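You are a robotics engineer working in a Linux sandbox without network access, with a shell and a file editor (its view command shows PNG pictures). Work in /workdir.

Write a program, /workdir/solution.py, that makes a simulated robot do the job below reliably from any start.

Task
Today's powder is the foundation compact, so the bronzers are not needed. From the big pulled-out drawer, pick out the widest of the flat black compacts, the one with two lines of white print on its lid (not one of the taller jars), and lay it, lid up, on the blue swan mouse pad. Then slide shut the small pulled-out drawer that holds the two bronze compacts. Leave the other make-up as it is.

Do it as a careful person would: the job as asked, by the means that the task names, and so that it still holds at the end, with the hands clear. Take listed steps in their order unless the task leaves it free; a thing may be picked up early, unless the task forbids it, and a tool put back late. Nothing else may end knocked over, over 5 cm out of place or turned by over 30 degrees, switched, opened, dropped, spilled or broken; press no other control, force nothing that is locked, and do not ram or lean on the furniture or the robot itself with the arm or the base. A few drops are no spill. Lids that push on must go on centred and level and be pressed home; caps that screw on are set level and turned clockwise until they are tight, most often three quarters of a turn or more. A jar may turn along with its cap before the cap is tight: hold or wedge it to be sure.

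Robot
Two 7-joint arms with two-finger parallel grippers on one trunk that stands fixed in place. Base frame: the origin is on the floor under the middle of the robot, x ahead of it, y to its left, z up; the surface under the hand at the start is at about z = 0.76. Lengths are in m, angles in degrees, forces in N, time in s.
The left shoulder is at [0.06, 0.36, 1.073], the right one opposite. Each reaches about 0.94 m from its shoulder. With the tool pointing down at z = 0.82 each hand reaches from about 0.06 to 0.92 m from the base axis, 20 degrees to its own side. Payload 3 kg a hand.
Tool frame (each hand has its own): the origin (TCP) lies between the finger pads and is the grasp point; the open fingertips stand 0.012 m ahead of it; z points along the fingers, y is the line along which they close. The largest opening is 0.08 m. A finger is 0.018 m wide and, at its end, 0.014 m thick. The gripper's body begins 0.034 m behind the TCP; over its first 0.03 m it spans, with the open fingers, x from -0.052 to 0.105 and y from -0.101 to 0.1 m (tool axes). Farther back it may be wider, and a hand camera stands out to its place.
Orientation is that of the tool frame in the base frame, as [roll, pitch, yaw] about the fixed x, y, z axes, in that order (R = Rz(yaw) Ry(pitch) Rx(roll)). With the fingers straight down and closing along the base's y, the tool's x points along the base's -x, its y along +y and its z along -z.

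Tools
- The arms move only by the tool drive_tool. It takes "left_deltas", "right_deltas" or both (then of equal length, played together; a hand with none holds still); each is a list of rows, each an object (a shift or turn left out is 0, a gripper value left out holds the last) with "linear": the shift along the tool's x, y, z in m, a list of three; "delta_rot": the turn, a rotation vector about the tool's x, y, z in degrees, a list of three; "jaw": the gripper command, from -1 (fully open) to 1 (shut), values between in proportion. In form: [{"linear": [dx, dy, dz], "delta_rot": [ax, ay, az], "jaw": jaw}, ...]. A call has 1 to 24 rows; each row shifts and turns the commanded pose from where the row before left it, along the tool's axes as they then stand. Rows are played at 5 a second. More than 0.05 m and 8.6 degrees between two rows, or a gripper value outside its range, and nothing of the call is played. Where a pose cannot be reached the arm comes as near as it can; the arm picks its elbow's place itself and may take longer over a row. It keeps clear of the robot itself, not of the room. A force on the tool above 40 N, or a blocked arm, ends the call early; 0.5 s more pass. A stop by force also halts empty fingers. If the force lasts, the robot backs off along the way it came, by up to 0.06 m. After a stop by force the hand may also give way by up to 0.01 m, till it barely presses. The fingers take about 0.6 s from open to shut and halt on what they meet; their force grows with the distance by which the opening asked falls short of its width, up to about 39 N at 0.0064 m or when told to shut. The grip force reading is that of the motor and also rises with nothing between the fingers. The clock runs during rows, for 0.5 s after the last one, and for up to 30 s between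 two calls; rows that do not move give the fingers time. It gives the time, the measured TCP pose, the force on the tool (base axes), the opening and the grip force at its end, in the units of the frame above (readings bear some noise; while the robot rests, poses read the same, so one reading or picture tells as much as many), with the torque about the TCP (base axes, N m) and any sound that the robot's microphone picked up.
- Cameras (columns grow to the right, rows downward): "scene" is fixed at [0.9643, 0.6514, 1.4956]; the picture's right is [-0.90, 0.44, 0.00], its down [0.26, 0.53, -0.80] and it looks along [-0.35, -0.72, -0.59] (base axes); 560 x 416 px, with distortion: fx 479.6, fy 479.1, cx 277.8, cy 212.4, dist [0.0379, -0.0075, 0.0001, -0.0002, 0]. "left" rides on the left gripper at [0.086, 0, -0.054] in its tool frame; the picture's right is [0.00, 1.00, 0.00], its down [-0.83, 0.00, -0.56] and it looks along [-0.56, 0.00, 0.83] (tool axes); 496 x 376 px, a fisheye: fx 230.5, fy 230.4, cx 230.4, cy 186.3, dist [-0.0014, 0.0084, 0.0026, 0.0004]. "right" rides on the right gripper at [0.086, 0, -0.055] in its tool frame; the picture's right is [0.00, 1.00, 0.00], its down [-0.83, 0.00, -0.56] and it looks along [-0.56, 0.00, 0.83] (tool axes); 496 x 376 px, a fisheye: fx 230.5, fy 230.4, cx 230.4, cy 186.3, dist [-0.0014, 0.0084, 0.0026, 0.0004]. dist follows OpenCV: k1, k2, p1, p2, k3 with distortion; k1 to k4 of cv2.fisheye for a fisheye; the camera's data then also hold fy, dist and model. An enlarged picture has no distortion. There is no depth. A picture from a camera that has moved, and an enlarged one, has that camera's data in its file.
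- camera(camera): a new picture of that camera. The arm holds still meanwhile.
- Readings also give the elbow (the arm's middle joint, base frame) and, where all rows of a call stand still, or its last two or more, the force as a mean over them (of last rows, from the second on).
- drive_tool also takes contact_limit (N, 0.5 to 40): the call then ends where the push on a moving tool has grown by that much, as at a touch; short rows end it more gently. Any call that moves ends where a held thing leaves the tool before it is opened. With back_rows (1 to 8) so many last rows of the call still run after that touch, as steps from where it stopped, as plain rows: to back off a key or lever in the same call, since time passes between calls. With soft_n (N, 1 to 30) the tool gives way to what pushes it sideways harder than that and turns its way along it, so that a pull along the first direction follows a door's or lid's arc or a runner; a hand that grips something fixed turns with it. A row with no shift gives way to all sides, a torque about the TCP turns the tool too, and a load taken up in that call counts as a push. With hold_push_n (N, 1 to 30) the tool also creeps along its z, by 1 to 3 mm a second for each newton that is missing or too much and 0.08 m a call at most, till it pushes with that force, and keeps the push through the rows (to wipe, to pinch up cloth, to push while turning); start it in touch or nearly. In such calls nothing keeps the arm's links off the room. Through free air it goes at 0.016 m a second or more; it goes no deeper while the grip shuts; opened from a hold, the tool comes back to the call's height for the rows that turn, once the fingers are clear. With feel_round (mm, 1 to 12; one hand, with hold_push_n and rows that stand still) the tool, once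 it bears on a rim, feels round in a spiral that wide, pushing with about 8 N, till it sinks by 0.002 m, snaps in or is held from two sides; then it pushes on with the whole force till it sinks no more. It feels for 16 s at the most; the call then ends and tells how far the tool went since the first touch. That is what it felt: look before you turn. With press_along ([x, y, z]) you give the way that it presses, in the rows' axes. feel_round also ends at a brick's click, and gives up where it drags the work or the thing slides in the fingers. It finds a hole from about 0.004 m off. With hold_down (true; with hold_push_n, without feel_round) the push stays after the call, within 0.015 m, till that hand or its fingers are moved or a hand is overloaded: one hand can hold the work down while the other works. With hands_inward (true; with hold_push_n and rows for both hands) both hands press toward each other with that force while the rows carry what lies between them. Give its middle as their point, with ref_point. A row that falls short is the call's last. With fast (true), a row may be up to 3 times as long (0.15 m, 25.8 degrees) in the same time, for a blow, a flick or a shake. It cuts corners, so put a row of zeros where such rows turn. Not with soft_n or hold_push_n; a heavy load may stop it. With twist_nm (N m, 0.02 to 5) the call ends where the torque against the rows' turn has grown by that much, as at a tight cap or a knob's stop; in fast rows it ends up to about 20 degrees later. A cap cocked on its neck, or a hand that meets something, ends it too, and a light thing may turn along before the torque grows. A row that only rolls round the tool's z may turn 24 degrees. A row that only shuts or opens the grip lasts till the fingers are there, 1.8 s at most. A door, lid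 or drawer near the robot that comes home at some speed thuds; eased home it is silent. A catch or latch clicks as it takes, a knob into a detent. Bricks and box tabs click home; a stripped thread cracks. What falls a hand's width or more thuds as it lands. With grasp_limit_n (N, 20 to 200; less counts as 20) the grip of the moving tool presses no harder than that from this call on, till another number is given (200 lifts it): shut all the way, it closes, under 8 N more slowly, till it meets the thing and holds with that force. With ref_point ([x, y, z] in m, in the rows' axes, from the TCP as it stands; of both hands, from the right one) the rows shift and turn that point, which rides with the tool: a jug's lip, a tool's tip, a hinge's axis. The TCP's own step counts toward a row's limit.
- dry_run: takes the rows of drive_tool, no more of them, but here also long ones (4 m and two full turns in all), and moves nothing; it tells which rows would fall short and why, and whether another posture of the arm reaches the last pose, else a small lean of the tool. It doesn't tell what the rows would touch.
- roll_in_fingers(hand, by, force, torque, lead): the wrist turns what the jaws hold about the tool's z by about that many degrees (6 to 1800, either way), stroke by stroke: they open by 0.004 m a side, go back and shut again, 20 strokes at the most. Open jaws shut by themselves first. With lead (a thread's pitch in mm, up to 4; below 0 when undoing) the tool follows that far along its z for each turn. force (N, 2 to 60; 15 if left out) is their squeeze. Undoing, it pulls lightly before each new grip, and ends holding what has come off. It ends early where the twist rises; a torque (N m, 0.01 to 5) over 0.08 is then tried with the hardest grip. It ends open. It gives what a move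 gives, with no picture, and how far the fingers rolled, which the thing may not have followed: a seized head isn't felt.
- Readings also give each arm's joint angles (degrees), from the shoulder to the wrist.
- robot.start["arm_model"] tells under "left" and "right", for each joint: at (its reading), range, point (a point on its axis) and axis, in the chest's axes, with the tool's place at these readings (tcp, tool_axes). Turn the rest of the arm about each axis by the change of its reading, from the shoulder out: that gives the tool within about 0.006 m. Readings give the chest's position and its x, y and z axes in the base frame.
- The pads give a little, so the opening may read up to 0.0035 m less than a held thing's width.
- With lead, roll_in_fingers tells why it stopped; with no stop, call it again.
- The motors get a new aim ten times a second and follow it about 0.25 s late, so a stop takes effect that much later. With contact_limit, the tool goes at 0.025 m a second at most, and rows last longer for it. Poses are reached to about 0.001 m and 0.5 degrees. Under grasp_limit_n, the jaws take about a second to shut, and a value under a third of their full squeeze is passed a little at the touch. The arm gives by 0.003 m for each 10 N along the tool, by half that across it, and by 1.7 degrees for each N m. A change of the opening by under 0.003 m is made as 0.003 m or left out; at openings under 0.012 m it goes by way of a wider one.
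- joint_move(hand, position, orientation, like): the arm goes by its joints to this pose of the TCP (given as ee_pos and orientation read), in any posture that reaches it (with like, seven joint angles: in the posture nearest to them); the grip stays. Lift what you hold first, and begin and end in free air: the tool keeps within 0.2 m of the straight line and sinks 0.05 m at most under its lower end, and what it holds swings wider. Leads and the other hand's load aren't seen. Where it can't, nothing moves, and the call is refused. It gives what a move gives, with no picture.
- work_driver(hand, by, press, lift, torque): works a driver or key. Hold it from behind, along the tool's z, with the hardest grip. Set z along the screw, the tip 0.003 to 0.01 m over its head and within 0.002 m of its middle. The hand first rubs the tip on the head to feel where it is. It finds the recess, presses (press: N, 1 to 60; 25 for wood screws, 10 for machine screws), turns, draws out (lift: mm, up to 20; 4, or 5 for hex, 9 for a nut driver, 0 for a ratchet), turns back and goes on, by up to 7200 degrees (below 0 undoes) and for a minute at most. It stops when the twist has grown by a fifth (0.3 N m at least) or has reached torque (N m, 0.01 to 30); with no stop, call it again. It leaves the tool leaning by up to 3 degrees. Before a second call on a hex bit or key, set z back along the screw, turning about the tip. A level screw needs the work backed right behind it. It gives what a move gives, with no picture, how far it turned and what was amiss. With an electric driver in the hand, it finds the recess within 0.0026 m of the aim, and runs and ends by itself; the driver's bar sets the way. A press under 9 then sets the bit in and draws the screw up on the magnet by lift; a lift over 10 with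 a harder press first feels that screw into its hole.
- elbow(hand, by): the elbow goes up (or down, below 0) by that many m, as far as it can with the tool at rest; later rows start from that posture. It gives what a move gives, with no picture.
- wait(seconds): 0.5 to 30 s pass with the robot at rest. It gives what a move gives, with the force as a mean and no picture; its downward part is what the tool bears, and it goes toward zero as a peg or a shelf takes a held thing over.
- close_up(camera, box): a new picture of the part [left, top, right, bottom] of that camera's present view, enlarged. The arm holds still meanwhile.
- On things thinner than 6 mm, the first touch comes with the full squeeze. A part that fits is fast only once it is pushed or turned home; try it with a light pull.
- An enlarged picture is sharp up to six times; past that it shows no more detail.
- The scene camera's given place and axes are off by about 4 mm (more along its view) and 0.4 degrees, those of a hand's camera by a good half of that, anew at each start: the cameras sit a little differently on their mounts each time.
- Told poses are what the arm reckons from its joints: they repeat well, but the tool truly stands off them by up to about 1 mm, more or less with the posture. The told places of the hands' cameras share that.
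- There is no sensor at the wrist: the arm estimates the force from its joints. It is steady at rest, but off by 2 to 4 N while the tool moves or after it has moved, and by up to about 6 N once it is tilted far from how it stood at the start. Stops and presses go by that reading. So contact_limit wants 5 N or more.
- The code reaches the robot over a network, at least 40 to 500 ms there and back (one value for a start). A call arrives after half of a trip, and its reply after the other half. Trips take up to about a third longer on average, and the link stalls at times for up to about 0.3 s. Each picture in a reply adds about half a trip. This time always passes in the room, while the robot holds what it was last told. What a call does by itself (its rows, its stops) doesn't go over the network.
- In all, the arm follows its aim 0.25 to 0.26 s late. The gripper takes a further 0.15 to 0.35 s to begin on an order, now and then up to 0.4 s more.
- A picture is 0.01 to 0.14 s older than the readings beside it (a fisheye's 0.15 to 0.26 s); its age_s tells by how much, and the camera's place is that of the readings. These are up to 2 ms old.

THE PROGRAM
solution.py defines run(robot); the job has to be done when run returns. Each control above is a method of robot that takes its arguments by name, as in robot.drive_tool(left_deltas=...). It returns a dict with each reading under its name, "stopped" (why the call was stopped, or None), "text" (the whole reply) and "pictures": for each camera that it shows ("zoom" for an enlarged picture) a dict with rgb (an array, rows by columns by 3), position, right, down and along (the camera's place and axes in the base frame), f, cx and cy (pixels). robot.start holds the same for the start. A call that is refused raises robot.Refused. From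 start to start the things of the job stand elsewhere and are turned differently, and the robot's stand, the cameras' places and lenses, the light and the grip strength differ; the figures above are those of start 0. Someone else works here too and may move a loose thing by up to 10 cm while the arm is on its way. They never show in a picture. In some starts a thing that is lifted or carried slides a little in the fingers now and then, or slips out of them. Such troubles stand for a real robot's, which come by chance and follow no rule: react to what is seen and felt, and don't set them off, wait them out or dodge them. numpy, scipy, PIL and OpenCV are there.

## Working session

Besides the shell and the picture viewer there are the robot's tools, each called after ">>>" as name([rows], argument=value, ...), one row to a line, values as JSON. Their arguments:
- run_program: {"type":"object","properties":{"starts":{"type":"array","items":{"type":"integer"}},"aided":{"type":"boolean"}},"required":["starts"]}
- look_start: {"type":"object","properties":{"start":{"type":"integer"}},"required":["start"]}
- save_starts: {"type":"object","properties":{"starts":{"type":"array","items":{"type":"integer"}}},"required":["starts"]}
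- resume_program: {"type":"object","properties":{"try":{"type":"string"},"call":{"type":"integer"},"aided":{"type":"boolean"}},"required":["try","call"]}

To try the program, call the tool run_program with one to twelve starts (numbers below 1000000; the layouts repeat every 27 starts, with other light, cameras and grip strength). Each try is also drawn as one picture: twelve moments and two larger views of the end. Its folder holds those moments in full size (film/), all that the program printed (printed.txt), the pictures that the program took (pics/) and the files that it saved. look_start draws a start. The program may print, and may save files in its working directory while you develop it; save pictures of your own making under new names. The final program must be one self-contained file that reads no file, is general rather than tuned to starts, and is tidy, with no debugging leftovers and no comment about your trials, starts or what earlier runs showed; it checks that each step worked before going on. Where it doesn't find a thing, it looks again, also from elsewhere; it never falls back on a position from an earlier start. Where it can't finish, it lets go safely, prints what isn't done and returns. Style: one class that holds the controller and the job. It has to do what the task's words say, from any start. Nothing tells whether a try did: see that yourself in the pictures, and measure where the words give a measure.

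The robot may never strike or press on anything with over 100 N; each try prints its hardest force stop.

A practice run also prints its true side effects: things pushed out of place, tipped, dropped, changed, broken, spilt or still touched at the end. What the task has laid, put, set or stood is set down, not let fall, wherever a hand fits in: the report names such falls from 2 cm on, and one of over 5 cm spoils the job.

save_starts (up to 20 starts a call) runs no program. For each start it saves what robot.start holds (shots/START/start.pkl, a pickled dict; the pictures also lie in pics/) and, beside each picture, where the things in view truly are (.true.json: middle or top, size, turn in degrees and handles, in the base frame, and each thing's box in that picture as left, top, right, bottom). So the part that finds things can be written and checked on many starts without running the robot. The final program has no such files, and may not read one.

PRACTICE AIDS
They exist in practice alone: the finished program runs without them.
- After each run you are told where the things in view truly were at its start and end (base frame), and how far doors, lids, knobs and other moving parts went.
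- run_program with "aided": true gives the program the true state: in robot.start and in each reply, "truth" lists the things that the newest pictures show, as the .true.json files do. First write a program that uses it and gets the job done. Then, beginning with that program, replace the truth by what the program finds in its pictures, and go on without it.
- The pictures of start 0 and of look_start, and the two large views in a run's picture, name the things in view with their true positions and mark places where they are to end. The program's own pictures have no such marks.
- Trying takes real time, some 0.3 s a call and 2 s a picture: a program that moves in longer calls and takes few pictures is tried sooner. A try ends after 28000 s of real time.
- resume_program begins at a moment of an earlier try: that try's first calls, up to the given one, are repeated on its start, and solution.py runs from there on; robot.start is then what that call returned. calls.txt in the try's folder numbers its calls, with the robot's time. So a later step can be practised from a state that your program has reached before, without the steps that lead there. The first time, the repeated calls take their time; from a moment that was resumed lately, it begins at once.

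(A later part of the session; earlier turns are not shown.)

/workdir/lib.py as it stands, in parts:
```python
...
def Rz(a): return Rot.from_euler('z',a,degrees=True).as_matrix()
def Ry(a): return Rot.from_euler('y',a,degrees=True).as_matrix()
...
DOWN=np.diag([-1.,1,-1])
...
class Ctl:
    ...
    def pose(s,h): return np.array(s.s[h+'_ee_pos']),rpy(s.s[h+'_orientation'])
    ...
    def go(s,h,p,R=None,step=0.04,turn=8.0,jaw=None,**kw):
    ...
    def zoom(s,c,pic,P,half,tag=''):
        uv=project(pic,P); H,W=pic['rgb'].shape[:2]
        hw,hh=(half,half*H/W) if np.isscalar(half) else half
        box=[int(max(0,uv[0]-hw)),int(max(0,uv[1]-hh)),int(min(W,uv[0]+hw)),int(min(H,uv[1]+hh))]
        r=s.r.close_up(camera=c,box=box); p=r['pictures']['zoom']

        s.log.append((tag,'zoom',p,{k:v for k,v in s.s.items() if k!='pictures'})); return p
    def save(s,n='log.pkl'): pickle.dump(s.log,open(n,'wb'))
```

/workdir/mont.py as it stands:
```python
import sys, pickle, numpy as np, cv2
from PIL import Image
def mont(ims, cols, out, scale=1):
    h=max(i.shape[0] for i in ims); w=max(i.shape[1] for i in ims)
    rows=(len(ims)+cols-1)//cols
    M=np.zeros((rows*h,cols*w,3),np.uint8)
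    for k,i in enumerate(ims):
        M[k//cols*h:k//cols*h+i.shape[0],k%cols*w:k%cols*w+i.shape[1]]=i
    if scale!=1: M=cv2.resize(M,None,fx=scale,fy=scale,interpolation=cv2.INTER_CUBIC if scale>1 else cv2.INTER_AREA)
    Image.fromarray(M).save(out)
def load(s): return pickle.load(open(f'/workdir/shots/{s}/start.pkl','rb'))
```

View /workdir/v/a.png

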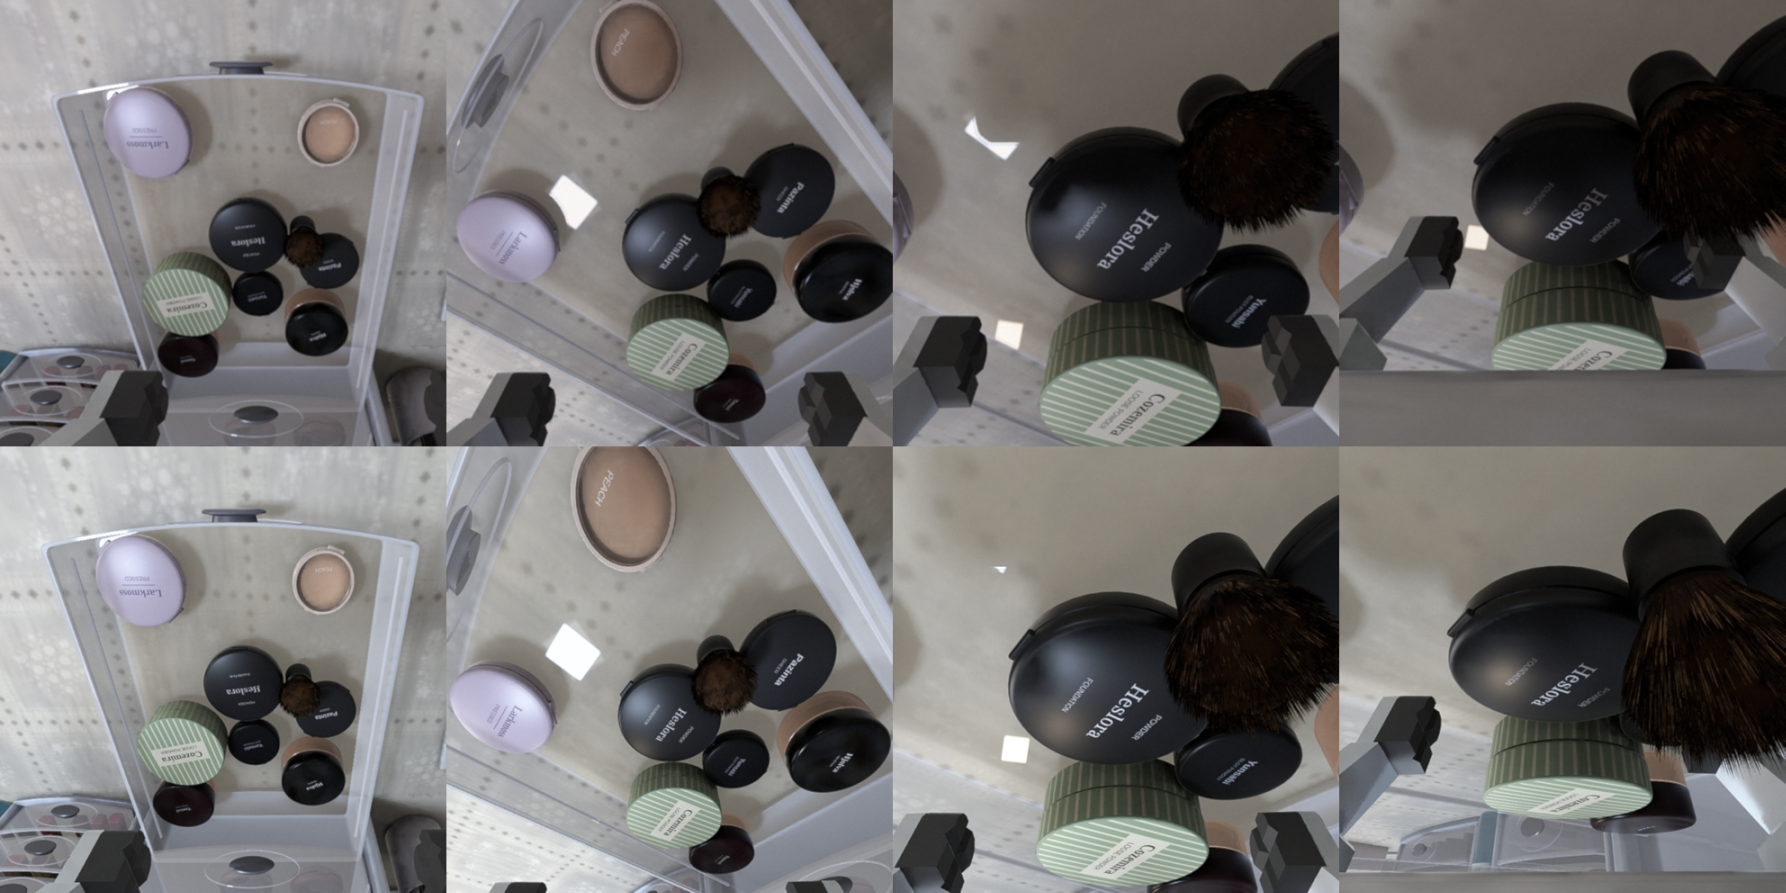

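View /workdir/v/b.png

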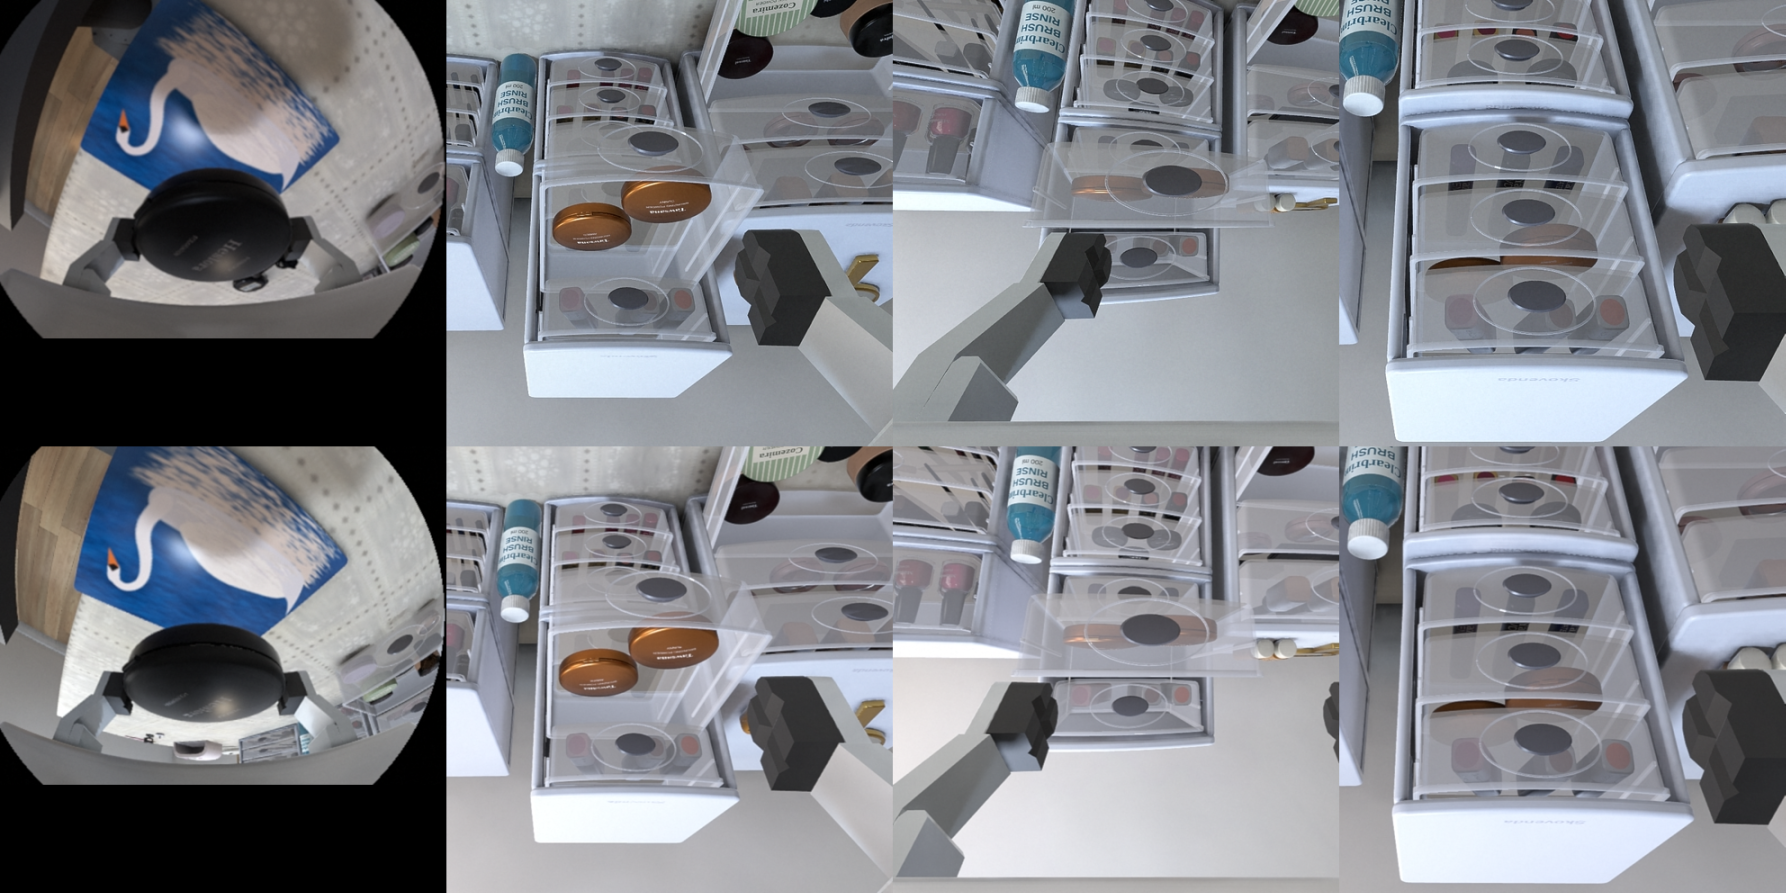

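```bash
cd /workdir; cat > job.py <<'E'
import builtins
_f=open('trace.txt','w')
def print(*a): builtins.print(*a,file=_f,flush=True)
SH={'left':np.array([0.06,0.36,1.073]),'right':np.array([0.06,-0.36,1.073])}
def stretch(h,p,R):
    z=R[:,2]; d=np.asarray(p)-0.207*z-SH[h]; a=d@z
    return np.hypot(np.linalg.norm(d-a*z)-0.088,a)
def run(robot):
    c=Ctl(robot); T={}
    def upd(r,tag):
        for t in r.get('truth') or []:
            o=T.get(t['name'])
            if o and t['name'] in ('large black compact','swan mouse pad'):
                a,b=[np.array(q.get('centre',q.get('top'))) for q in (o,t)]
                if np.linalg.norm(a-b)>0.01 and (t['name'][0]=='s' or not held[0]): builtins.print('MOVED',t['name'],tag,a,b,r['time'],r['left_ee_pos'])
            T[t['name']]=t
        g=lambda n:(T[n].get('centre',T[n].get('top')),T[n].get('yaw'),T[n].get('tilt')) if n in T else None
        print('   truth',tag,g('large black compact'),g('swan mouse pad'),r['left_opening'])
    held=[False]
    upd(robot.start,'start')
    comp=lambda:np.array(T['large black compact']['centre'])
    pad=lambda:np.array(T['swan mouse pad'].get('top',T['swan mouse pad'].get('centre')))
    def shot(h,tag,P=None,half=None):
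        r=robot.camera(camera=h); upd(r,tag); p=r['pictures'][h]
        c.log.append((tag,h,p,dict({k:v for k,v in r.items() if k!='pictures'},T=dict(T))))
        if P is not None: c.zoom(h,p,P,(half,half),tag+'z')
        return p
    c.go('right',[0.42,-0.50,1.2],DOWN,jaw=1); p=shot('right','SR'); c.zoom('right',p,c.pose('right')[0],(42,42),'calR')
    c.go('left',[0.45,0.15,1.2],DOWN,jaw=1); p=shot('left','S'); c.zoom('left',p,c.pose('left')[0],(42,42),'calL')
    C=comp()
    c.go('left',[C[0]-0.13,C[1]-0.03,1.03],DOWN,jaw=-1); shot('left','A1',C+[0.01,0,0],110)
    C=comp()
    c.go('left',[C[0]-0.05,C[1]+0.07,1.03],DOWN); shot('left','A2',C+[0.01,0,0],115)
    for it in range(3):
        C=comp()
        G=np.array([C[0],C[1],0.787])
        for tilt in np.arange(0,25,0.5):
            Rg=Rz(-48)@Ry(-tilt)@DOWN
            if stretch('left',G,Rg)<0.713: break
        c.go('left',G+[0.01,-0.01,0.12],Rg); shot('left','B',C,65)
        if np.linalg.norm(comp()-C)>0.002: continue
        c.go('left',G+[0.015,-0.015,0.06],Rg); shot('left','C',C,90)
        if np.linalg.norm(comp()-C)>0.002: continue
        r=c.go('left',G+[0,0,0.024],Rg,step=0.015); upd(r,'pre')
        if np.linalg.norm(comp()-C)>0.002: c.go('left',G+[0,0,0.1],Rg); continue
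        break
    r=c.go('left',G,Rg,step=0.004,contact_limit=6)
    upd(r,'down')
    if r['stopped']: builtins.print('descent stopped',r['left_ee_pos'],r['left_wrist_force']); c.save(); return
    r=c.s=robot.drive_tool(left_deltas=[{'jaw':1}]); print('grip',r['left_opening'],r['left_grip_force'],r['left_wrist_force'],r['left_ee_pos'])
    upd(r,'grip'); held[0]=True
    def chk(r,tag):
        upd(r,tag)
        if r['stopped'] or r['left_opening']<0.07:
            builtins.print('LOST',tag,r['stopped'],r['left_opening'],r['left_ee_pos'],[l for l in r['text'].split('\n') if 'ound' in l]); robot.wait(seconds=1); shot('left','lost'); shot('scene','losts'); c.save(); return True
    r=c.go('left',G+[0,0,0.09],Rg,step=0.015)
    if chk(r,'lift'): return
    shot('left','E')
    for it in range(3):
        P0=pad(); P=pad(); P[2]=0.779
        d=P-SH['left']; yaw=np.degrees(np.arctan2(d[1],d[0])); n=np.hypot(d[0],d[1])
        if n>0.785: P[:2]-=d[:2]/n*min(n-0.785,0.05)
        Rp=Rz(yaw+48)@Rg
        if P[1]<-0.1 and c.pose('right')[0][1]>-0.6: c.go('right',[0.35,-0.75,1.25],DOWN)
        r=c.go('left',[P[0],P[1],G[2]+0.09],Rp,step=0.025)
        if chk(r,'carry'): return
        shot('left','F')
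        if np.linalg.norm(pad()-P0)<0.01: break
    r=c.go('left',P+[0,0,0.02],Rp,step=0.02)
    if chk(r,'low'): return
    shot('left','F2')
    r=c.go('left',P-[0,0,0.01],Rp,step=0.002,contact_limit=5); upd(r,'set'); held[0]=False
    r=c.s=robot.drive_tool(left_deltas=[{'jaw':-1}])
    c.go('left',P+[0,0,0.03],Rp,step=0.01)
    c.go('left',P+[0,0,0.2],Rp); shot('left','G')
    c.go('left',[0.4,0.45,1.15],DOWN)
    D=T['upper narrow unit middle drawer']; K=np.array(D['handles'][0])
    c.go('right',[K[0]-0.17,K[1]-0.07,1.16],Ry(-15)@DOWN,jaw=-1); shot('right','H1',K+[0.07,0,0],80)
    c.go('right',[K[0]-0.17,K[1]+0.05,1.16],Ry(-15)@DOWN); shot('right','H2',K+[0.07,0,0],80)
    c.go('right',[K[0]-0.10,K[1],1.11],Ry(-20)@DOWN); shot('right','H3',K+[0.04,0,0],90)
    c.save()
E
cat lib.py job.py > solution.py
```

```text
(no output)
```

>>> run_program(starts=[1,2,3,4,5,6,7,8,9,10], aided=true)

```text
start 1: the program crashed; ended at 4 s after 2 calls; force stops 0; side effects: none; picture: runs/007_start1/film.png
truly, at the start (base frame, m): large black compact middle [0.718, 0.225, 0.778], turned -88.0 degrees; swan mouse pad top [0.366, 0.052, 0.764], turned -122.0 degrees; upper narrow unit middle drawer middle [0.852, -0.006, 1.008], slid to 0.15 (shut 0.0, open 0.176); sunny bronzer compact lid middle [0.828, 0.023, 1.011], turned to -0.0 degrees (shut 0.0, open 115.0); sunny bronzer compact middle [0.828, 0.023, 1.001], turned -78.0 degrees; stopwatch middle [0.572, -0.117, 0.769], turned -93.0 degrees; amber bronzer compact lid middle [0.888, -0.035, 1.011], turned to -0.0 degrees (shut 0.0, open 115.0); stopwatch lanyard middle [0.524, -0.11, 0.762]; stopwatch lanyard middle [0.529, -0.102, 0.763]; amber bronzer compact middle [0.888, -0.035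, 1.001], turned -78.0 degrees; whistle middle [0.539, -0.065, 0.769], turned -100.0 degrees; stopwatch lanyard middle [0.533, -0.039, 0.763]; knotted lanyard hank middle [0.568, -0.032, 0.767], turned -98.0 degrees; lipstick middle [0.947, -0.047, 1.058], turned -75.0 degrees; nail polish cap middle [0.931, -0.232, 0.961], turned -73.0 degrees; nail polish cap middle [0.937, -0.193, 0.961], turned -67.0 degrees
truly, at the end (base frame, m): large black compact middle [0.718, 0.225, 0.778], turned -88.0 degrees; swan mouse pad top [0.366, 0.052, 0.764], turned -122.0 degrees; upper narrow unit middle drawer middle [0.852, -0.006, 1.008], slid to 0.15 (shut 0.0, open 0.176)
truly, parts that move: upper narrow unit middle drawer slides from 0 (shut) to 176 (open) mm: 150 at the start, 150 to 150 on the way, 150 at the end; sunny bronzer compact lid turns from 0 (shut) to 115 (open) degrees: -0 at the start, -0 to -0 on the way, -0 at the end; amber bronzer compact lid turns from 0 (shut) to 115 (open) degrees: -0 at the start, -0 to -0 on the way, -0 at the end
Traceback (most recent call last):
  File "solution.py", line 112, in run
    c.go('right',[0.42,-0.50,1.2],DOWN,jaw=1); p=shot('right','SR'); c.zoom('right',p,c.pose('right')[0],(42,42),'calR')
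                                                 ~~~~^^^^^^^^^^^^^^
  File "solution.py", line 108, in shot
    r=robot.camera(camera=h); upd(r,tag); p=r['pictures'][h]
                              ~~~^^^^^^^
  File "solution.py", line 102, in upd
    print('   truth',tag,g('large black compact'),g('swan mouse pad'),r['left_opening'])
                                                                      ~^^^^^^^^^^^^^^^^
KeyError: 'left_opening'

start 2: the program crashed; ended at 3 s after 2 calls; force stops 0; side effects: none; picture: runs/007_start2/film.png
truly, at the start (base frame, m): large black compact middle [0.718, 0.225, 0.778], turned -88.0 degrees; swan mouse pad top [0.326, -0.14, 0.764], turned 46.0 degrees; upper narrow unit middle drawer middle [0.852, -0.006, 1.008], slid to 0.15 (shut 0.0, open 0.176); sunny bronzer compact lid middle [0.828, 0.023, 1.011], turned to -0.0 degrees (shut 0.0, open 115.0); perfume roller cap middle [0.931, 0.168, 1.009], turned 96.0 degrees; kabuki brush middle [0.713, 0.277, 0.801], turned -90.0 degrees; sunny bronzer compact middle [0.828, 0.023, 1.001], turned -78.0 degrees; little peach compact lid middle [0.624, 0.297, 0.783], turned to -0.0 degrees (shut 0.0, open 115.0); perfume roller cap middle [0.937, 0.143, 1.009], turned 87.0 degrees; little peach compact middle [0.625, 0.297, 0.776], turned -110.0 degrees; large black compact lid middle [0.718, 0.225, 0.788], turned to -0.0 degrees (shut 0.0, open 115.0); lilac compact lid middle [0.624, 0.149, 0.788], turned to -0.0 degrees (shut 0.0, open 115.0); stopwatch lanyard middle [0.524, -0.11, 0.762]; stopwatch middle [0.572, -0.117, 0.769], turned -94.0 degrees; stopwatch lanyard middle [0.529, -0.102, 0.763]; grey compact lid middle [0.749, 0.305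, 0.786], turned to -0.0 degrees (shut 0.0, open 115.0)
truly, at the end (base frame, m): large black compact middle [0.718, 0.225, 0.778], turned -88.0 degrees; swan mouse pad top [0.326, -0.14, 0.764], turned 46.0 degrees; upper narrow unit middle drawer middle [0.852, -0.006, 1.008], slid to 0.15 (shut 0.0, open 0.176); sunny bronzer compact lid middle [0.828, 0.023, 1.011], turned to -0.0 degrees (shut 0.0, open 115.0); perfume roller cap middle [0.931, 0.168, 1.009], turned 96.0 degrees; kabuki brush middle [0.713, 0.277, 0.801], turned -90.0 degrees; sunny bronzer compact middle [0.828, 0.023, 1.001], turned -78.0 degrees; little peach compact lid middle [0.624, 0.297, 0.783], turned to -0.0 degrees (shut 0.0, open 115.0); perfume roller cap middle [0.937, 0.143, 1.009], turned 87.0 degrees; little peach compact middle [0.625, 0.297, 0.776], turned -110.0 degrees; large black compact lid middle [0.718, 0.225, 0.788], turned to -0.0 degrees (shut 0.0, open 115.0); lilac compact lid middle [0.624, 0.149, 0.788], turned to -0.0 degrees (shut 0.0, open 115.0); grey compact lid middle [0.749, 0.305, 0.786], turned to -0.0 degrees (shut 0.0, open 115.0); perfume roller middle [0.965, 0.171, 1.009], turned 96.0 degrees; large unit bottom drawer middle [0.754, 0.23, 0.789], slid to 0.301 (shut 0.0, open 0.306); lilac compact middle [0.624, 0.149, 0.778], turned -50.0 degrees
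truly, parts that move: upper narrow unit middle drawer slides from 0 (shut) to 176 (open) mm: 150 at the start, 150 to 150 on the way, 150 at the end; sunny bronzer compact lid turns from 0 (shut) to 115 (open) degrees: -0 at the start, -0 to -0 on the way, -0 at the end; little peach compact lid turns from 0 (shut) to 115 (open) degrees: -0 at the start, -0 to -0 on the way, -0 at the end; large black compact lid turns from 0 (shut) to 115 (open) degrees: -0 at the start, -0 to -0 on the way, -0 at the end; lilac compact lid turns from 0 (shut) to 115 (open) degrees: -0 at the start, -0 to -0 on the way, -0 at the end; grey compact lid turns from 0 (shut) to 115 (open) degrees: -0 at the start, -0 to -0 on the way, -0 at the end; large unit bottom drawer slides from 0 (shut) to 306 (open) mm: 301 at the start, 301 to 301 on the way, 301 at the end
Traceback (most recent call last):
  File "solution.py", line 112, in run
    c.go('right',[0.42,-0.50,1.2],DOWN,jaw=1); p=shot('right','SR'); c.zoom('right',p,c.pose('right')[0],(42,42),'calR')
                                                 ~~~~^^^^^^^^^^^^^^
  File "solution.py", line 108, in shot
    r=robot.camera(camera=h); upd(r,tag); p=r['pictures'][h]
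                              ~~~^^^^^^^
  File "solution.py", line 102, in upd
    print('   truth',tag,g('large black compact'),g('swan mouse pad'),r['left_opening'])
                                                                      ~^^^^^^^^^^^^^^^^
KeyError: 'left_opening'

start 3: the program crashed; ended at 3 s after 2 calls; force stops 0; side effects: none; picture: runs/007_start3/film.png
truly, at the start (base frame, m): large black compact middle [0.768, 0.025, 0.778], turned -88.0 degrees; swan mouse pad top [0.42, -0.12, 0.764], turned -75.0 degrees; upper narrow unit middle drawer middle [0.902, -0.206, 1.008], slid to 0.15 (shut 0.0, open 0.176)
truly, at the end (base frame, m): large black compact middle [0.768, 0.025, 0.778], turned -88.0 degrees; swan mouse pad top [0.42, -0.12, 0.764], turned -75.0 degrees; upper narrow unit middle drawer middle [0.902, -0.206, 1.008], slid to 0.15 (shut 0.0, open 0.176)
truly, parts that move: upper narrow unit middle drawer slides from 0 (shut) to 176 (open) mm: 150 at the start, 150 to 150 on the way, 150 at the end
Traceback (most recent call last):
  File "solution.py", line 112, in run
    c.go('right',[0.42,-0.50,1.2],DOWN,jaw=1); p=shot('right','SR'); c.zoom('right',p,c.pose('right')[0],(42,42),'calR')
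                                                 ~~~~^^^^^^^^^^^^^^
  File "solution.py", line 108, in shot
    r=robot.camera(camera=h); upd(r,tag); p=r['pictures'][h]
                              ~~~^^^^^^^
  File "solution.py", line 102, in upd
    print('   truth',tag,g('large black compact'),g('swan mouse pad'),r['left_opening'])
                                                                      ~^^^^^^^^^^^^^^^^
KeyError: 'left_opening'

start 4: the program crashed; ended at 2 s after 2 calls; force stops 0; side effects: none; picture: runs/007_start4/film.png
truly, at the start (base frame, m): large black compact middle [0.768, 0.025, 0.778], turned -88.0 degrees; swan mouse pad top [0.361, -0.395, 0.764], turned 15.0 degrees; upper narrow unit middle drawer middle [0.902, -0.206, 1.008], slid to 0.15 (shut 0.0, open 0.176); sunny bronzer compact lid middle [0.878, -0.177, 1.011], turned to -0.0 degrees (shut 0.0, open 115.0); sunny bronzer compact middle [0.878, -0.177, 1.001], turned -78.0 degrees; lilac compact lid middle [0.674, -0.051, 0.788], turned to -0.0 degrees (shut 0.0, open 115.0); little peach compact lid middle [0.674, 0.097, 0.783], turned to -0.0 degrees (shut 0.0, open 115.0); little peach compact middle [0.675, 0.097, 0.776], turned -110.0 degrees; kabuki brush middle [0.762, 0.077, 0.801], turned -90.0 degrees; lilac compact middle [0.674, -0.051, 0.778], turned -50.0 degrees
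truly, at the end (base frame, m): large black compact middle [0.768, 0.025, 0.778], turned -88.0 degrees; swan mouse pad top [0.361, -0.395, 0.764], turned 15.0 degrees; upper narrow unit middle drawer middle [0.902, -0.206, 1.008], slid to 0.15 (shut 0.0, open 0.176); sunny bronzer compact lid middle [0.878, -0.177, 1.011], turned to -0.0 degrees (shut 0.0, open 115.0); sunny bronzer compact middle [0.878, -0.177, 1.001], turned -78.0 degrees; lilac compact lid middle [0.674, -0.051, 0.788], turned to -0.0 degrees (shut 0.0, open 115.0); little peach compact lid middle [0.674, 0.097, 0.783], turned to -0.0 degrees (shut 0.0, open 115.0); little peach compact middle [0.675, 0.097, 0.776], turned -110.0 degrees; kabuki brush middle [0.762, 0.077, 0.801], turned -90.0 degrees; lilac compact middle [0.674, -0.051, 0.778], turned -50.0 degrees
truly, parts that move: upper narrow unit middle drawer slides from 0 (shut) to 176 (open) mm: 150 at the start, 150 to 150 on the way, 150 at the end; sunny bronzer compact lid turns from 0 (shut) to 115 (open) degrees: -0 at the start, -0 to -0 on the way, -0 at the end; lilac compact lid turns from 0 (shut) to 115 (open) degrees: -0 at the start, -0 to -0 on the way, -0 at the end; little peach compact lid turns from 0 (shut) to 115 (open) degrees: -0 at the start, -0 to -0 on the way, -0 at the end
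Traceback (most recent call last):
  File "solution.py", line 112, in run
    c.go('right',[0.42,-0.50,1.2],DOWN,jaw=1); p=shot('right','SR'); c.zoom('right',p,c.pose('right')[0],(42,42),'calR')
                                                 ~~~~^^^^^^^^^^^^^^
  File "solution.py", line 108, in shot
    r=robot.camera(camera=h); upd(r,tag); p=r['pictures'][h]
                              ~~~^^^^^^^
  File "solution.py", line 102, in upd
    print('   truth',tag,g('large black compact'),g('swan mouse pad'),r['left_opening'])
                                                                      ~^^^^^^^^^^^^^^^^
KeyError: 'left_opening'

start 5: the program crashed; ended at 2 s after 2 calls; force stops 0; side effects: none; picture: runs/007_start5/film.png
truly, at the start (base frame, m): large black compact middle [0.718, 0.075, 0.778], turned -88.0 degrees; swan mouse pad top [0.311, -0.157, 0.764], turned 106.0 degrees; upper narrow unit middle drawer middle [0.852, -0.156, 1.008], slid to 0.15 (shut 0.0, open 0.176); sunny bronzer compact lid middle [0.828, -0.127, 1.011], turned to -0.0 degrees (shut 0.0, open 115.0)
truly, at the end (base frame, m): large black compact middle [0.718, 0.075, 0.778], turned -88.0 degrees; swan mouse pad top [0.311, -0.157, 0.764], turned 106.0 degrees; upper narrow unit middle drawer middle [0.852, -0.156, 1.008], slid to 0.15 (shut 0.0, open 0.176)
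truly, parts that move: upper narrow unit middle drawer slides from 0 (shut) to 176 (open) mm: 150 at the start, 150 to 150 on the way, 150 at the end; sunny bronzer compact lid turns from 0 (shut) to 115 (open) degrees: -0 at the start, -0 to -0 on the way, -0 at the end
Traceback (most recent call last):
  File "solution.py", line 112, in run
    c.go('right',[0.42,-0.50,1.2],DOWN,jaw=1); p=shot('right','SR'); c.zoom('right',p,c.pose('right')[0],(42,42),'calR')
                                                 ~~~~^^^^^^^^^^^^^^
  File "solution.py", line 108, in shot
    r=robot.camera(camera=h); upd(r,tag); p=r['pictures'][h]
                              ~~~^^^^^^^
  File "solution.py", line 102, in upd
    print('   truth',tag,g('large black compact'),g('swan mouse pad'),r['left_opening'])
                                                                      ~^^^^^^^^^^^^^^^^
KeyError: 'left_opening'

start 6: the program crashed; ended at 3 s after 2 calls; force stops 0; side effects: none; picture: runs/007_start6/film.png
truly, at the start (base frame, m): large black compact middle [0.718, 0.225, 0.778], turned -88.0 degrees; swan mouse pad top [0.404, 0.151, 0.764], turned 59.0 degrees; upper narrow unit middle drawer middle [0.852, -0.006, 1.008], slid to 0.15 (shut 0.0, open 0.176); sunny bronzer compact lid middle [0.828, 0.023, 1.011], turned to -0.0 degrees (shut 0.0, open 115.0); sunny bronzer compact middle [0.828, 0.023, 1.001], turned -78.0 degrees; amber bronzer compact lid middle [0.888, -0.036, 1.011], turned to -0.0 degrees (shut 0.0, open 115.0); perfume roller cap middle [0.931, 0.168, 1.009], turned 96.0 degrees; amber bronzer compact middle [0.888, -0.036, 1.001], turned -78.0 degrees; perfume roller cap middle [0.937, 0.143, 1.009], turned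 87.0 degrees; lipstick middle [0.947, -0.047, 1.058], turned -75.0 degrees; perfume roller middle [0.965, 0.171, 1.009], turned 96.0 degrees; kabuki brush middle [0.713, 0.277, 0.801], turned -90.0 degrees; stopwatch middle [0.572, -0.117, 0.769], turned -94.0 degrees; lipstick middle [0.954, 0.009, 1.058], turned -101.0 degrees; little peach compact lid middle [0.624, 0.297, 0.783], turned to -0.0 degrees (shut 0.0, open 115.0); foundation bottle middle [0.964, 0.308, 0.935], turned -92.0 degrees
truly, at the end (base frame, m): large black compact middle [0.718, 0.225, 0.778], turned -88.0 degrees; swan mouse pad top [0.404, 0.151, 0.764], turned 59.0 degrees; upper narrow unit middle drawer middle [0.852, -0.006, 1.008], slid to 0.15 (shut 0.0, open 0.176); perfume roller cap middle [0.931, 0.168, 1.009], turned 96.0 degrees; sunny bronzer compact lid middle [0.828, 0.023, 1.011], turned to -0.0 degrees (shut 0.0, open 115.0); perfume roller cap middle [0.937, 0.143, 1.009], turned 87.0 degrees; sunny bronzer compact middle [0.828, 0.023, 1.001], turned -78.0 degrees; perfume roller middle [0.965, 0.171, 1.009], turned 96.0 degrees; kabuki brush middle [0.713, 0.277, 0.801], turned -90.0 degrees; little peach compact lid middle [0.624, 0.297, 0.783], turned to -0.0 degrees (shut 0.0, open 115.0); foundation bottle middle [0.964, 0.308, 0.935], turned -92.0 degrees; lipstick middle [0.95, 0.042, 1.058], turned -95.0 degrees; perfume roller middle [0.971, 0.141, 1.009], turned 87.0 degrees; little peach compact middle [0.625, 0.297, 0.776], turned -110.0 degrees
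truly, parts that move: upper narrow unit middle drawer slides from 0 (shut) to 176 (open) mm: 150 at the start, 150 to 150 on the way, 150 at the end; sunny bronzer compact lid turns from 0 (shut) to 115 (open) degrees: -0 at the start, -0 to -0 on the way, -0 at the end; amber bronzer compact lid turns from 0 (shut) to 115 (open) degrees: -0 at the start, -0 to -0 on the way, -0 at the end; little peach compact lid turns from 0 (shut) to 115 (open) degrees: -0 at the start, -0 to -0 on the way, -0 at the end
Traceback (most recent call last):
  File "solution.py", line 112, in run
    c.go('right',[0.42,-0.50,1.2],DOWN,jaw=1); p=shot('right','SR'); c.zoom('right',p,c.pose('right')[0],(42,42),'calR')
                                                 ~~~~^^^^^^^^^^^^^^
  File "solution.py", line 108, in shot
    r=robot.camera(camera=h); upd(r,tag); p=r['pictures'][h]
                              ~~~^^^^^^^
  File "solution.py", line 102, in upd
    print('   truth',tag,g('large black compact'),g('swan mouse pad'),r['left_opening'])
                                                                      ~^^^^^^^^^^^^^^^^
KeyError: 'left_opening'

start 7: the program crashed; ended at 2 s after 2 calls; force stops 0; side effects: none; picture: runs/007_start7/film.png
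truly, at the start (base frame, m): large black compact middle [0.718, 0.025, 0.778], turned -88.0 degrees; swan mouse pad top [0.372, -0.384, 0.764], turned -10.0 degrees; upper narrow unit middle drawer middle [0.852, -0.206, 1.008], slid to 0.15 (shut 0.0, open 0.176); sunny bronzer compact lid middle [0.828, -0.177, 1.011], turned to -0.0 degrees (shut 0.0, open 115.0); sunny bronzer compact middle [0.828, -0.177, 1.001], turned -78.0 degrees; perfume roller cap middle [0.931, -0.032, 1.009], turned 96.0 degrees; swan mouse pad middle [0.372, -0.384, 0.762], turned -9.0 degrees; perfume roller cap middle [0.937, -0.057, 1.009], turned 87.0 degrees; kabuki brush middle [0.713, 0.077, 0.801], turned -90.0 degrees; stopwatch lanyard middle [0.524, -0.31, 0.762]
truly, at the end (base frame, m): large black compact middle [0.718, 0.025, 0.778], turned -88.0 degrees; swan mouse pad top [0.372, -0.384, 0.764], turned -10.0 degrees; upper narrow unit middle drawer middle [0.852, -0.206, 1.008], slid to 0.15 (shut 0.0, open 0.176); sunny bronzer compact lid middle [0.828, -0.177, 1.011], turned to -0.0 degrees (shut 0.0, open 115.0); sunny bronzer compact middle [0.828, -0.177, 1.001], turned -78.0 degrees; perfume roller cap middle [0.931, -0.032, 1.009], turned 96.0 degrees; perfume roller cap middle [0.937, -0.057, 1.009], turned 87.0 degrees; kabuki brush middle [0.713, 0.077, 0.801], turned -90.0 degrees
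truly, parts that move: upper narrow unit middle drawer slides from 0 (shut) to 176 (open) mm: 150 at the start, 150 to 150 on the way, 150 at the end; sunny bronzer compact lid turns from 0 (shut) to 115 (open) degrees: -0 at the start, -0 to -0 on the way, -0 at the end
Traceback (most recent call last):
  File "solution.py", line 112, in run
    c.go('right',[0.42,-0.50,1.2],DOWN,jaw=1); p=shot('right','SR'); c.zoom('right',p,c.pose('right')[0],(42,42),'calR')
                                                 ~~~~^^^^^^^^^^^^^^
  File "solution.py", line 108, in shot
    r=robot.camera(camera=h); upd(r,tag); p=r['pictures'][h]
                              ~~~^^^^^^^
  File "solution.py", line 102, in upd
    print('   truth',tag,g('large black compact'),g('swan mouse pad'),r['left_opening'])
                                                                      ~^^^^^^^^^^^^^^^^
KeyError: 'left_opening'

start 8: the program crashed; ended at 2 s after 2 calls; force stops 0; side effects: none; picture: runs/007_start8/film.png
truly, at the start (base frame, m): large black compact middle [0.768, 0.025, 0.778], turned -88.0 degrees; swan mouse pad top [0.443, -0.082, 0.764], turned 75.0 degrees; upper narrow unit middle drawer middle [0.902, -0.206, 1.008], slid to 0.15 (shut 0.0, open 0.176); kabuki brush middle [0.762, 0.077, 0.801], turned -90.0 degrees; little peach compact lid middle [0.674, 0.097, 0.783], turned to -0.0 degrees (shut 0.0, open 115.0); little peach compact middle [0.675, 0.097, 0.776], turned -110.0 degrees; grey compact lid middle [0.799, 0.105, 0.786], turned to -0.0 degrees (shut 0.0, open 115.0); grey compact middle [0.798, 0.105, 0.777], turned 60.0 degrees; stopwatch lanyard middle [0.574, -0.31, 0.762]; stopwatch lanyard middle [0.579, -0.302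, 0.763]; large black compact lid middle [0.768, 0.025, 0.788], turned to -0.0 degrees (shut 0.0, open 115.0); black powder jar lid middle [0.871, 0.094, 0.807], turned -62.0 degrees; whistle middle [0.589, -0.265, 0.769], turned -100.0 degrees; perfume roller cap middle [0.981, -0.032, 1.009], turned 96.0 degrees; stopwatch lanyard middle [0.583, -0.239, 0.763]; stopwatch lanyard middle [0.587, -0.243, 0.762]
truly, at the end (base frame, m): large black compact middle [0.768, 0.025, 0.778], turned -88.0 degrees; swan mouse pad top [0.443, -0.082, 0.764], turned 75.0 degrees; upper narrow unit middle drawer middle [0.902, -0.206, 1.008], slid to 0.15 (shut 0.0, open 0.176); kabuki brush middle [0.762, 0.077, 0.801], turned -90.0 degrees; little peach compact lid middle [0.674, 0.097, 0.783], turned to -0.0 degrees (shut 0.0, open 115.0); little peach compact middle [0.675, 0.097, 0.776], turned -110.0 degrees; grey compact lid middle [0.799, 0.105, 0.786], turned to -0.0 degrees (shut 0.0, open 115.0); grey compact middle [0.798, 0.105, 0.777], turned 60.0 degrees; large black compact lid middle [0.768, 0.025, 0.788], turned to -0.0 degrees (shut 0.0, open 115.0); black powder jar lid middle [0.871, 0.094, 0.807], turned -62.0 degrees; perfume roller cap middle [0.981, -0.032, 1.009], turned 96.0 degrees; large unit bottom drawer middle [0.804, 0.03, 0.789], slid to 0.301 (shut 0.0, open 0.306); foundation bottle middle [1.013, 0.108, 0.935], turned -92.0 degrees; perfume roller cap middle [0.987, -0.057, 1.009], turned 87.0 degrees; lilac compact lid middle [0.674, -0.051, 0.788], turned to -0.0 degrees (shut 0.0, open 115.0); black powder jar middle [0.871, 0.094, 0.792], turned -62.0 degrees
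truly, parts that move: upper narrow unit middle drawer slides from 0 (shut) to 176 (open) mm: 150 at the start, 150 to 150 on the way, 150 at the end; little peach compact lid turns from 0 (shut) to 115 (open) degrees: -0 at the start, -0 to -0 on the way, -0 at the end; grey compact lid turns from 0 (shut) to 115 (open) degrees: -0 at the start, -0 to -0 on the way, -0 at the end; large black compact lid turns from 0 (shut) to 115 (open) degrees: -0 at the start, -0 to -0 on the way, -0 at the end; large unit bottom drawer slides from 0 (shut) to 306 (open) mm: 301 at the start, 301 to 301 on the way, 301 at the end; lilac compact lid turns from 0 (shut) to 115 (open) degrees: -0 at the start, -0 to -0 on the way, -0 at the end
Traceback (most recent call last):
  File "solution.py", line 112, in run
    c.go('right',[0.42,-0.50,1.2],DOWN,jaw=1); p=shot('right','SR'); c.zoom('right',p,c.pose('right')[0],(42,42),'calR')
                                                 ~~~~^^^^^^^^^^^^^^
  File "solution.py", line 108, in shot
    r=robot.camera(camera=h); upd(r,tag); p=r['pictures'][h]
                              ~~~^^^^^^^
  File "solution.py", line 102, in upd
    print('   truth',tag,g('large black compact'),g('swan mouse pad'),r['left_opening'])
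                                                                      ~^^^^^^^^^^^^^^^^
KeyError: 'left_opening'

start 9: the program crashed; ended at 2 s after 2 calls; force stops 0; side effects: none; picture: runs/007_start9/film.png
truly, at the start (base frame, m): large black compact middle [0.718, 0.025, 0.778], turned -88.0 degrees; swan mouse pad top [0.337, -0.218, 0.764], turned -141.0 degrees; upper narrow unit middle drawer middle [0.852, -0.206, 1.008], slid to 0.15 (shut 0.0, open 0.176); stopwatch lanyard middle [0.524, -0.31, 0.762]; perfume roller cap middle [0.931, -0.032, 1.009], turned 96.0 degrees; stopwatch middle [0.572, -0.317, 0.769], turned -94.0 degrees; whistle middle [0.539, -0.266, 0.769], turned -100.0 degrees; sunny bronzer compact lid middle [0.828, -0.177, 1.011], turned to -0.0 degrees (shut 0.0, open 115.0); perfume roller cap middle [0.937, -0.057, 1.009], turned 87.0 degrees; sunny bronzer compact middle [0.828, -0.177, 1.001], turned -78.0 degrees; stopwatch lanyard middle [0.533, -0.239, 0.763]
truly, at the end (base frame, m): large black compact middle [0.718, 0.025, 0.778], turned -88.0 degrees; swan mouse pad top [0.337, -0.218, 0.764], turned -141.0 degrees; upper narrow unit middle drawer middle [0.852, -0.206, 1.008], slid to 0.15 (shut 0.0, open 0.176); perfume roller cap middle [0.931, -0.032, 1.009], turned 96.0 degrees; perfume roller cap middle [0.937, -0.057, 1.009], turned 87.0 degrees
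truly, parts that move: upper narrow unit middle drawer slides from 0 (shut) to 176 (open) mm: 150 at the start, 150 to 150 on the way, 150 at the end; sunny bronzer compact lid turns from 0 (shut) to 115 (open) degrees: -0 at the start, -0 to -0 on the way, -0 at the end
Traceback (most recent call last):
  File "solution.py", line 112, in run
    c.go('right',[0.42,-0.50,1.2],DOWN,jaw=1); p=shot('right','SR'); c.zoom('right',p,c.pose('right')[0],(42,42),'calR')
                                                 ~~~~^^^^^^^^^^^^^^
  File "solution.py", line 108, in shot
    r=robot.camera(camera=h); upd(r,tag); p=r['pictures'][h]
                              ~~~^^^^^^^
  File "solution.py", line 102, in upd
    print('   truth',tag,g('large black compact'),g('swan mouse pad'),r['left_opening'])
                                                                      ~^^^^^^^^^^^^^^^^
KeyError: 'left_opening'

start 10: the program crashed; ended at 3 s after 2 calls; force stops 0; side effects: none; picture: runs/007_start10/film.png
truly, at the start (base frame, m): large black compact middle [0.718, 0.225, 0.778], turned -88.0 degrees; swan mouse pad top [0.34, 0.055, 0.764], turned -173.0 degrees; upper narrow unit middle drawer middle [0.852, -0.006, 1.008], slid to 0.15 (shut 0.0, open 0.176); sunny bronzer compact lid middle [0.828, 0.023, 1.011], turned to -0.0 degrees (shut 0.0, open 115.0); sunny bronzer compact middle [0.828, 0.023, 1.001], turned -78.0 degrees
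truly, at the end (base frame, m): large black compact middle [0.718, 0.225, 0.778], turned -88.0 degrees; swan mouse pad top [0.34, 0.055, 0.764], turned -173.0 degrees; upper narrow unit middle drawer middle [0.852, -0.006, 1.008], slid to 0.15 (shut 0.0, open 0.176)
truly, parts that move: upper narrow unit middle drawer slides from 0 (shut) to 176 (open) mm: 150 at the start, 150 to 150 on the way, 150 at the end; sunny bronzer compact lid turns from 0 (shut) to 115 (open) degrees: -0 at the start, -0 to -0 on the way, -0 at the end
Traceback (most recent call last):
  File "solution.py", line 112, in run
    c.go('right',[0.42,-0.50,1.2],DOWN,jaw=1); p=shot('right','SR'); c.zoom('right',p,c.pose('right')[0],(42,42),'calR')
                                                 ~~~~^^^^^^^^^^^^^^
  File "solution.py", line 108, in shot
    r=robot.camera(camera=h); upd(r,tag); p=r['pictures'][h]
                              ~~~^^^^^^^
  File "solution.py", line 102, in upd
    print('   truth',tag,g('large black compact'),g('swan mouse pad'),r['left_opening'])
                                                                      ~^^^^^^^^^^^^^^^^
KeyError: 'left_opening'
```

```bash
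cd /workdir; sed -i "s/r\['left_opening'\])\$/r.get('left_opening'))/; s/a,b,r\['time'\],r\['left_ee_pos'\])/a,b,c.s['time'],c.s['left_ee_pos'])/; s/dict({k:v for k,v in r.items() if k!='pictures'},T=dict(T))/dict({k:v for k,v in c.s.items() if k!='pictures'},T=dict(T))/" job.py; grep -n "r.get('left_op\|MOVED\|T=dict" job.py | cut -c1-200; cat lib.py job.py > solution.py
```

```text
15:                if np.linalg.norm(a-b)>0.01 and (t['name'][0]=='s' or not held[0]): builtins.print('MOVED',t['name'],tag,a,b,c.s['time'],c.s['left_ee_pos'])
18:        print('   truth',tag,g('large black compact'),g('swan mouse pad'),r.get('left_opening'))
25:        c.log.append((tag,h,p,dict({k:v for k,v in c.s.items() if k!='pictures'},T=dict(T))))
```

>>> run_program(starts=[4], aided=true)

```text
start 4: the program ran to its end; ended at 30 s after 28 calls; force stops 0; side effects: none; picture: runs/008_start4/film.png
truly, at the start (base frame, m): large black compact middle [0.768, 0.025, 0.778], turned -88.0 degrees; swan mouse pad top [0.361, -0.395, 0.764], turned 15.0 degrees; upper narrow unit middle drawer middle [0.902, -0.206, 1.008], slid to 0.15 (shut 0.0, open 0.176); sunny bronzer compact lid middle [0.878, -0.177, 1.011], turned to -0.0 degrees (shut 0.0, open 115.0); sunny bronzer compact middle [0.878, -0.177, 1.001], turned -78.0 degrees; lilac compact lid middle [0.674, -0.051, 0.788], turned to -0.0 degrees (shut 0.0, open 115.0); little peach compact lid middle [0.674, 0.097, 0.783], turned to -0.0 degrees (shut 0.0, open 115.0); little peach compact middle [0.675, 0.097, 0.776], turned -110.0 degrees; kabuki brush middle [0.762, 0.077, 0.801], turned -90.0 degrees; lilac compact middle [0.674, -0.051, 0.778], turned -50.0 degrees
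truly, at the end (base frame, m): large black compact middle [0.564, -0.162, 0.766], turned -100.0 degrees; swan mouse pad top [0.361, -0.395, 0.764], turned 15.0 degrees; upper narrow unit middle drawer middle [0.902, -0.206, 1.008], slid to 0.15 (shut 0.0, open 0.176); large black compact lid middle [0.564, -0.162, 0.776], turned to -0.0 degrees (shut 0.0, open 115.0); stopwatch lanyard middle [0.583, -0.239, 0.763]; stopwatch lanyard middle [0.587, -0.243, 0.762]; whistle middle [0.589, -0.265, 0.769], turned -100.0 degrees; knotted lanyard hank middle [0.618, -0.232, 0.767], turned -98.0 degrees; stopwatch lanyard middle [0.574, -0.31, 0.762]; stopwatch middle [0.622, -0.317, 0.769], turned -93.0 degrees; lilac compact lid middle [0.674, -0.051, 0.788], turned to -0.0 degrees (shut 0.0, open 115.0); lilac compact middle [0.674, -0.051, 0.778], turned -50.0 degrees; swan mouse pad middle [0.361, -0.395, 0.762], turned 16.0 degrees; little peach compact lid middle [0.674, 0.097, 0.783], turned to -0.0 degrees (shut 0.0, open 115.0); little peach compact middle [0.675, 0.097, 0.776], turned -110.0 degrees; striped powder box lid middle [0.833, -0.042, 0.8], turned -78.0 degrees
truly, parts that move: upper narrow unit middle drawer slides from 0 (shut) to 176 (open) mm: 150 at the start, 150 to 150 on the way, 150 at the end; sunny bronzer compact lid turns from 0 (shut) to 115 (open) degrees: -0 at the start, -0 to -0 on the way, -0 at the end; lilac compact lid turns from 0 (shut) to 115 (open) degrees: -0 at the start, -0 to -0 on the way, -0 at the end; little peach compact lid turns from 0 (shut) to 115 (open) degrees: -0 at the start, -0 to -0 on the way, -0 at the end; large black compact lid turns from 0 (shut) to 115 (open) degrees: -0 at the start, -0 to -0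 on the way, -0 at the end; large unit bottom drawer slides from 0 (shut) to 306 (open) mm: 301 at the start, 300.9 to 301 on the way, 300.9 at the end; grey compact lid turns from 0 (shut) to 115 (open) degrees: -0 at the start, -0 to -0 on the way, -0 at the end; small black compact lid turns from 0 (shut) to 115 (open) degrees: -0 at the start, -0 to -0 on the way, -0 at the end
LOST carry stopped in row 13 (left hand): the held thing left the tool; the commanded pose is now the measured one 0.0259 [0.5353, -0.1948, 0.8766] []
```

```bash
cd /workdir; cut -c1-170 runs/008_start4/trace.txt | tail -14; python -c "
from mont import *
D={l[0]:l[2] for l in pickle.load(open(f'runs/008_start4/log.pkl','rb'))}
mont([D[k]['rgb'] for k in ['SR','calR','S','calL','A1z','A2z','Bz','Cz','E','lost','losts']],4,'v/a.png',0.8)
"
```

```text
   truth pre ([0.768, 0.025, 0.778], -88.0, 0) ([0.361, -0.395, 0.764], 15.0, None) 0.0797
go left [0.768 0.025 0.787] -> [0.7677, 0.0246, 0.7858] [-179.9, 0.2, 132.0] [1.4, -1.0, 3.1] [20.5, 67.5, 8.8, 53.8, -9.4, 59.1, -19.2] 18.3
   truth down ([0.768, 0.025, 0.778], -88.0, 0) ([0.361, -0.395, 0.764], 15.0, None) 0.0797
grip 0.076 34.3 [-0.2, -0.5, 2.0] [0.7677, 0.0245, 0.786]
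   truth grip ([0.768, 0.025, 0.778], -88.0, 0) ([0.361, -0.395, 0.764], 15.0, None) 0.076
go left [0.768 0.025 0.877] -> [0.7682, 0.0246, 0.877] [-180.0, -0.3, 132.0] [0.0, -1.7, -1.2] [20.2, 58.8, 9.3, 55.9, -8.9, 66.1, -19.3] 22.1
   truth lift ([0.769, 0.025, 0.869], -88.0, 0) ([0.361, -0.395, 0.764], 15.0, None) 0.076
   truth E ([0.768, 0.025, 0.869], -88.0, 1) ([0.361, -0.395, 0.764], 15.0, None) None
go right [ 0.35 -0.75  1.25] -> [0.3497, -0.7496, 1.2506] [179.8, 0.1, -179.9] [0.5, -0.3, 0.2] [-16.5, -15.6, -31.5, 106.4, -7.9, 87.1, -46.8] 24.3
STOP stopped in row 13 (left hand): the held thing left the tool; the commanded pose is now the measured one
go left [ 0.3507 -0.3692  0.877 ] -> [0.5353, -0.1948, 0.8766] [179.8, 0.0, 120.4] [0.4, -1.4, 0.3] [38.6, 45.9, 14.5, 80.2, -12.9, 55.4, -3.4] 27.5
   truth carry ([0.564, -0.162, 0.766], -100.0, 0) ([0.361, -0.395, 0.762], 16.0, 0) 0.0259
   truth lost ([0.564, -0.162, 0.766], -100.0, 0) ([0.361, -0.395, 0.762], 16.0, 0) None
   truth losts ([0.564, -0.162, 0.766], -100.0, 0) ([0.361, -0.395, 0.762], 16.0, 0) None
```

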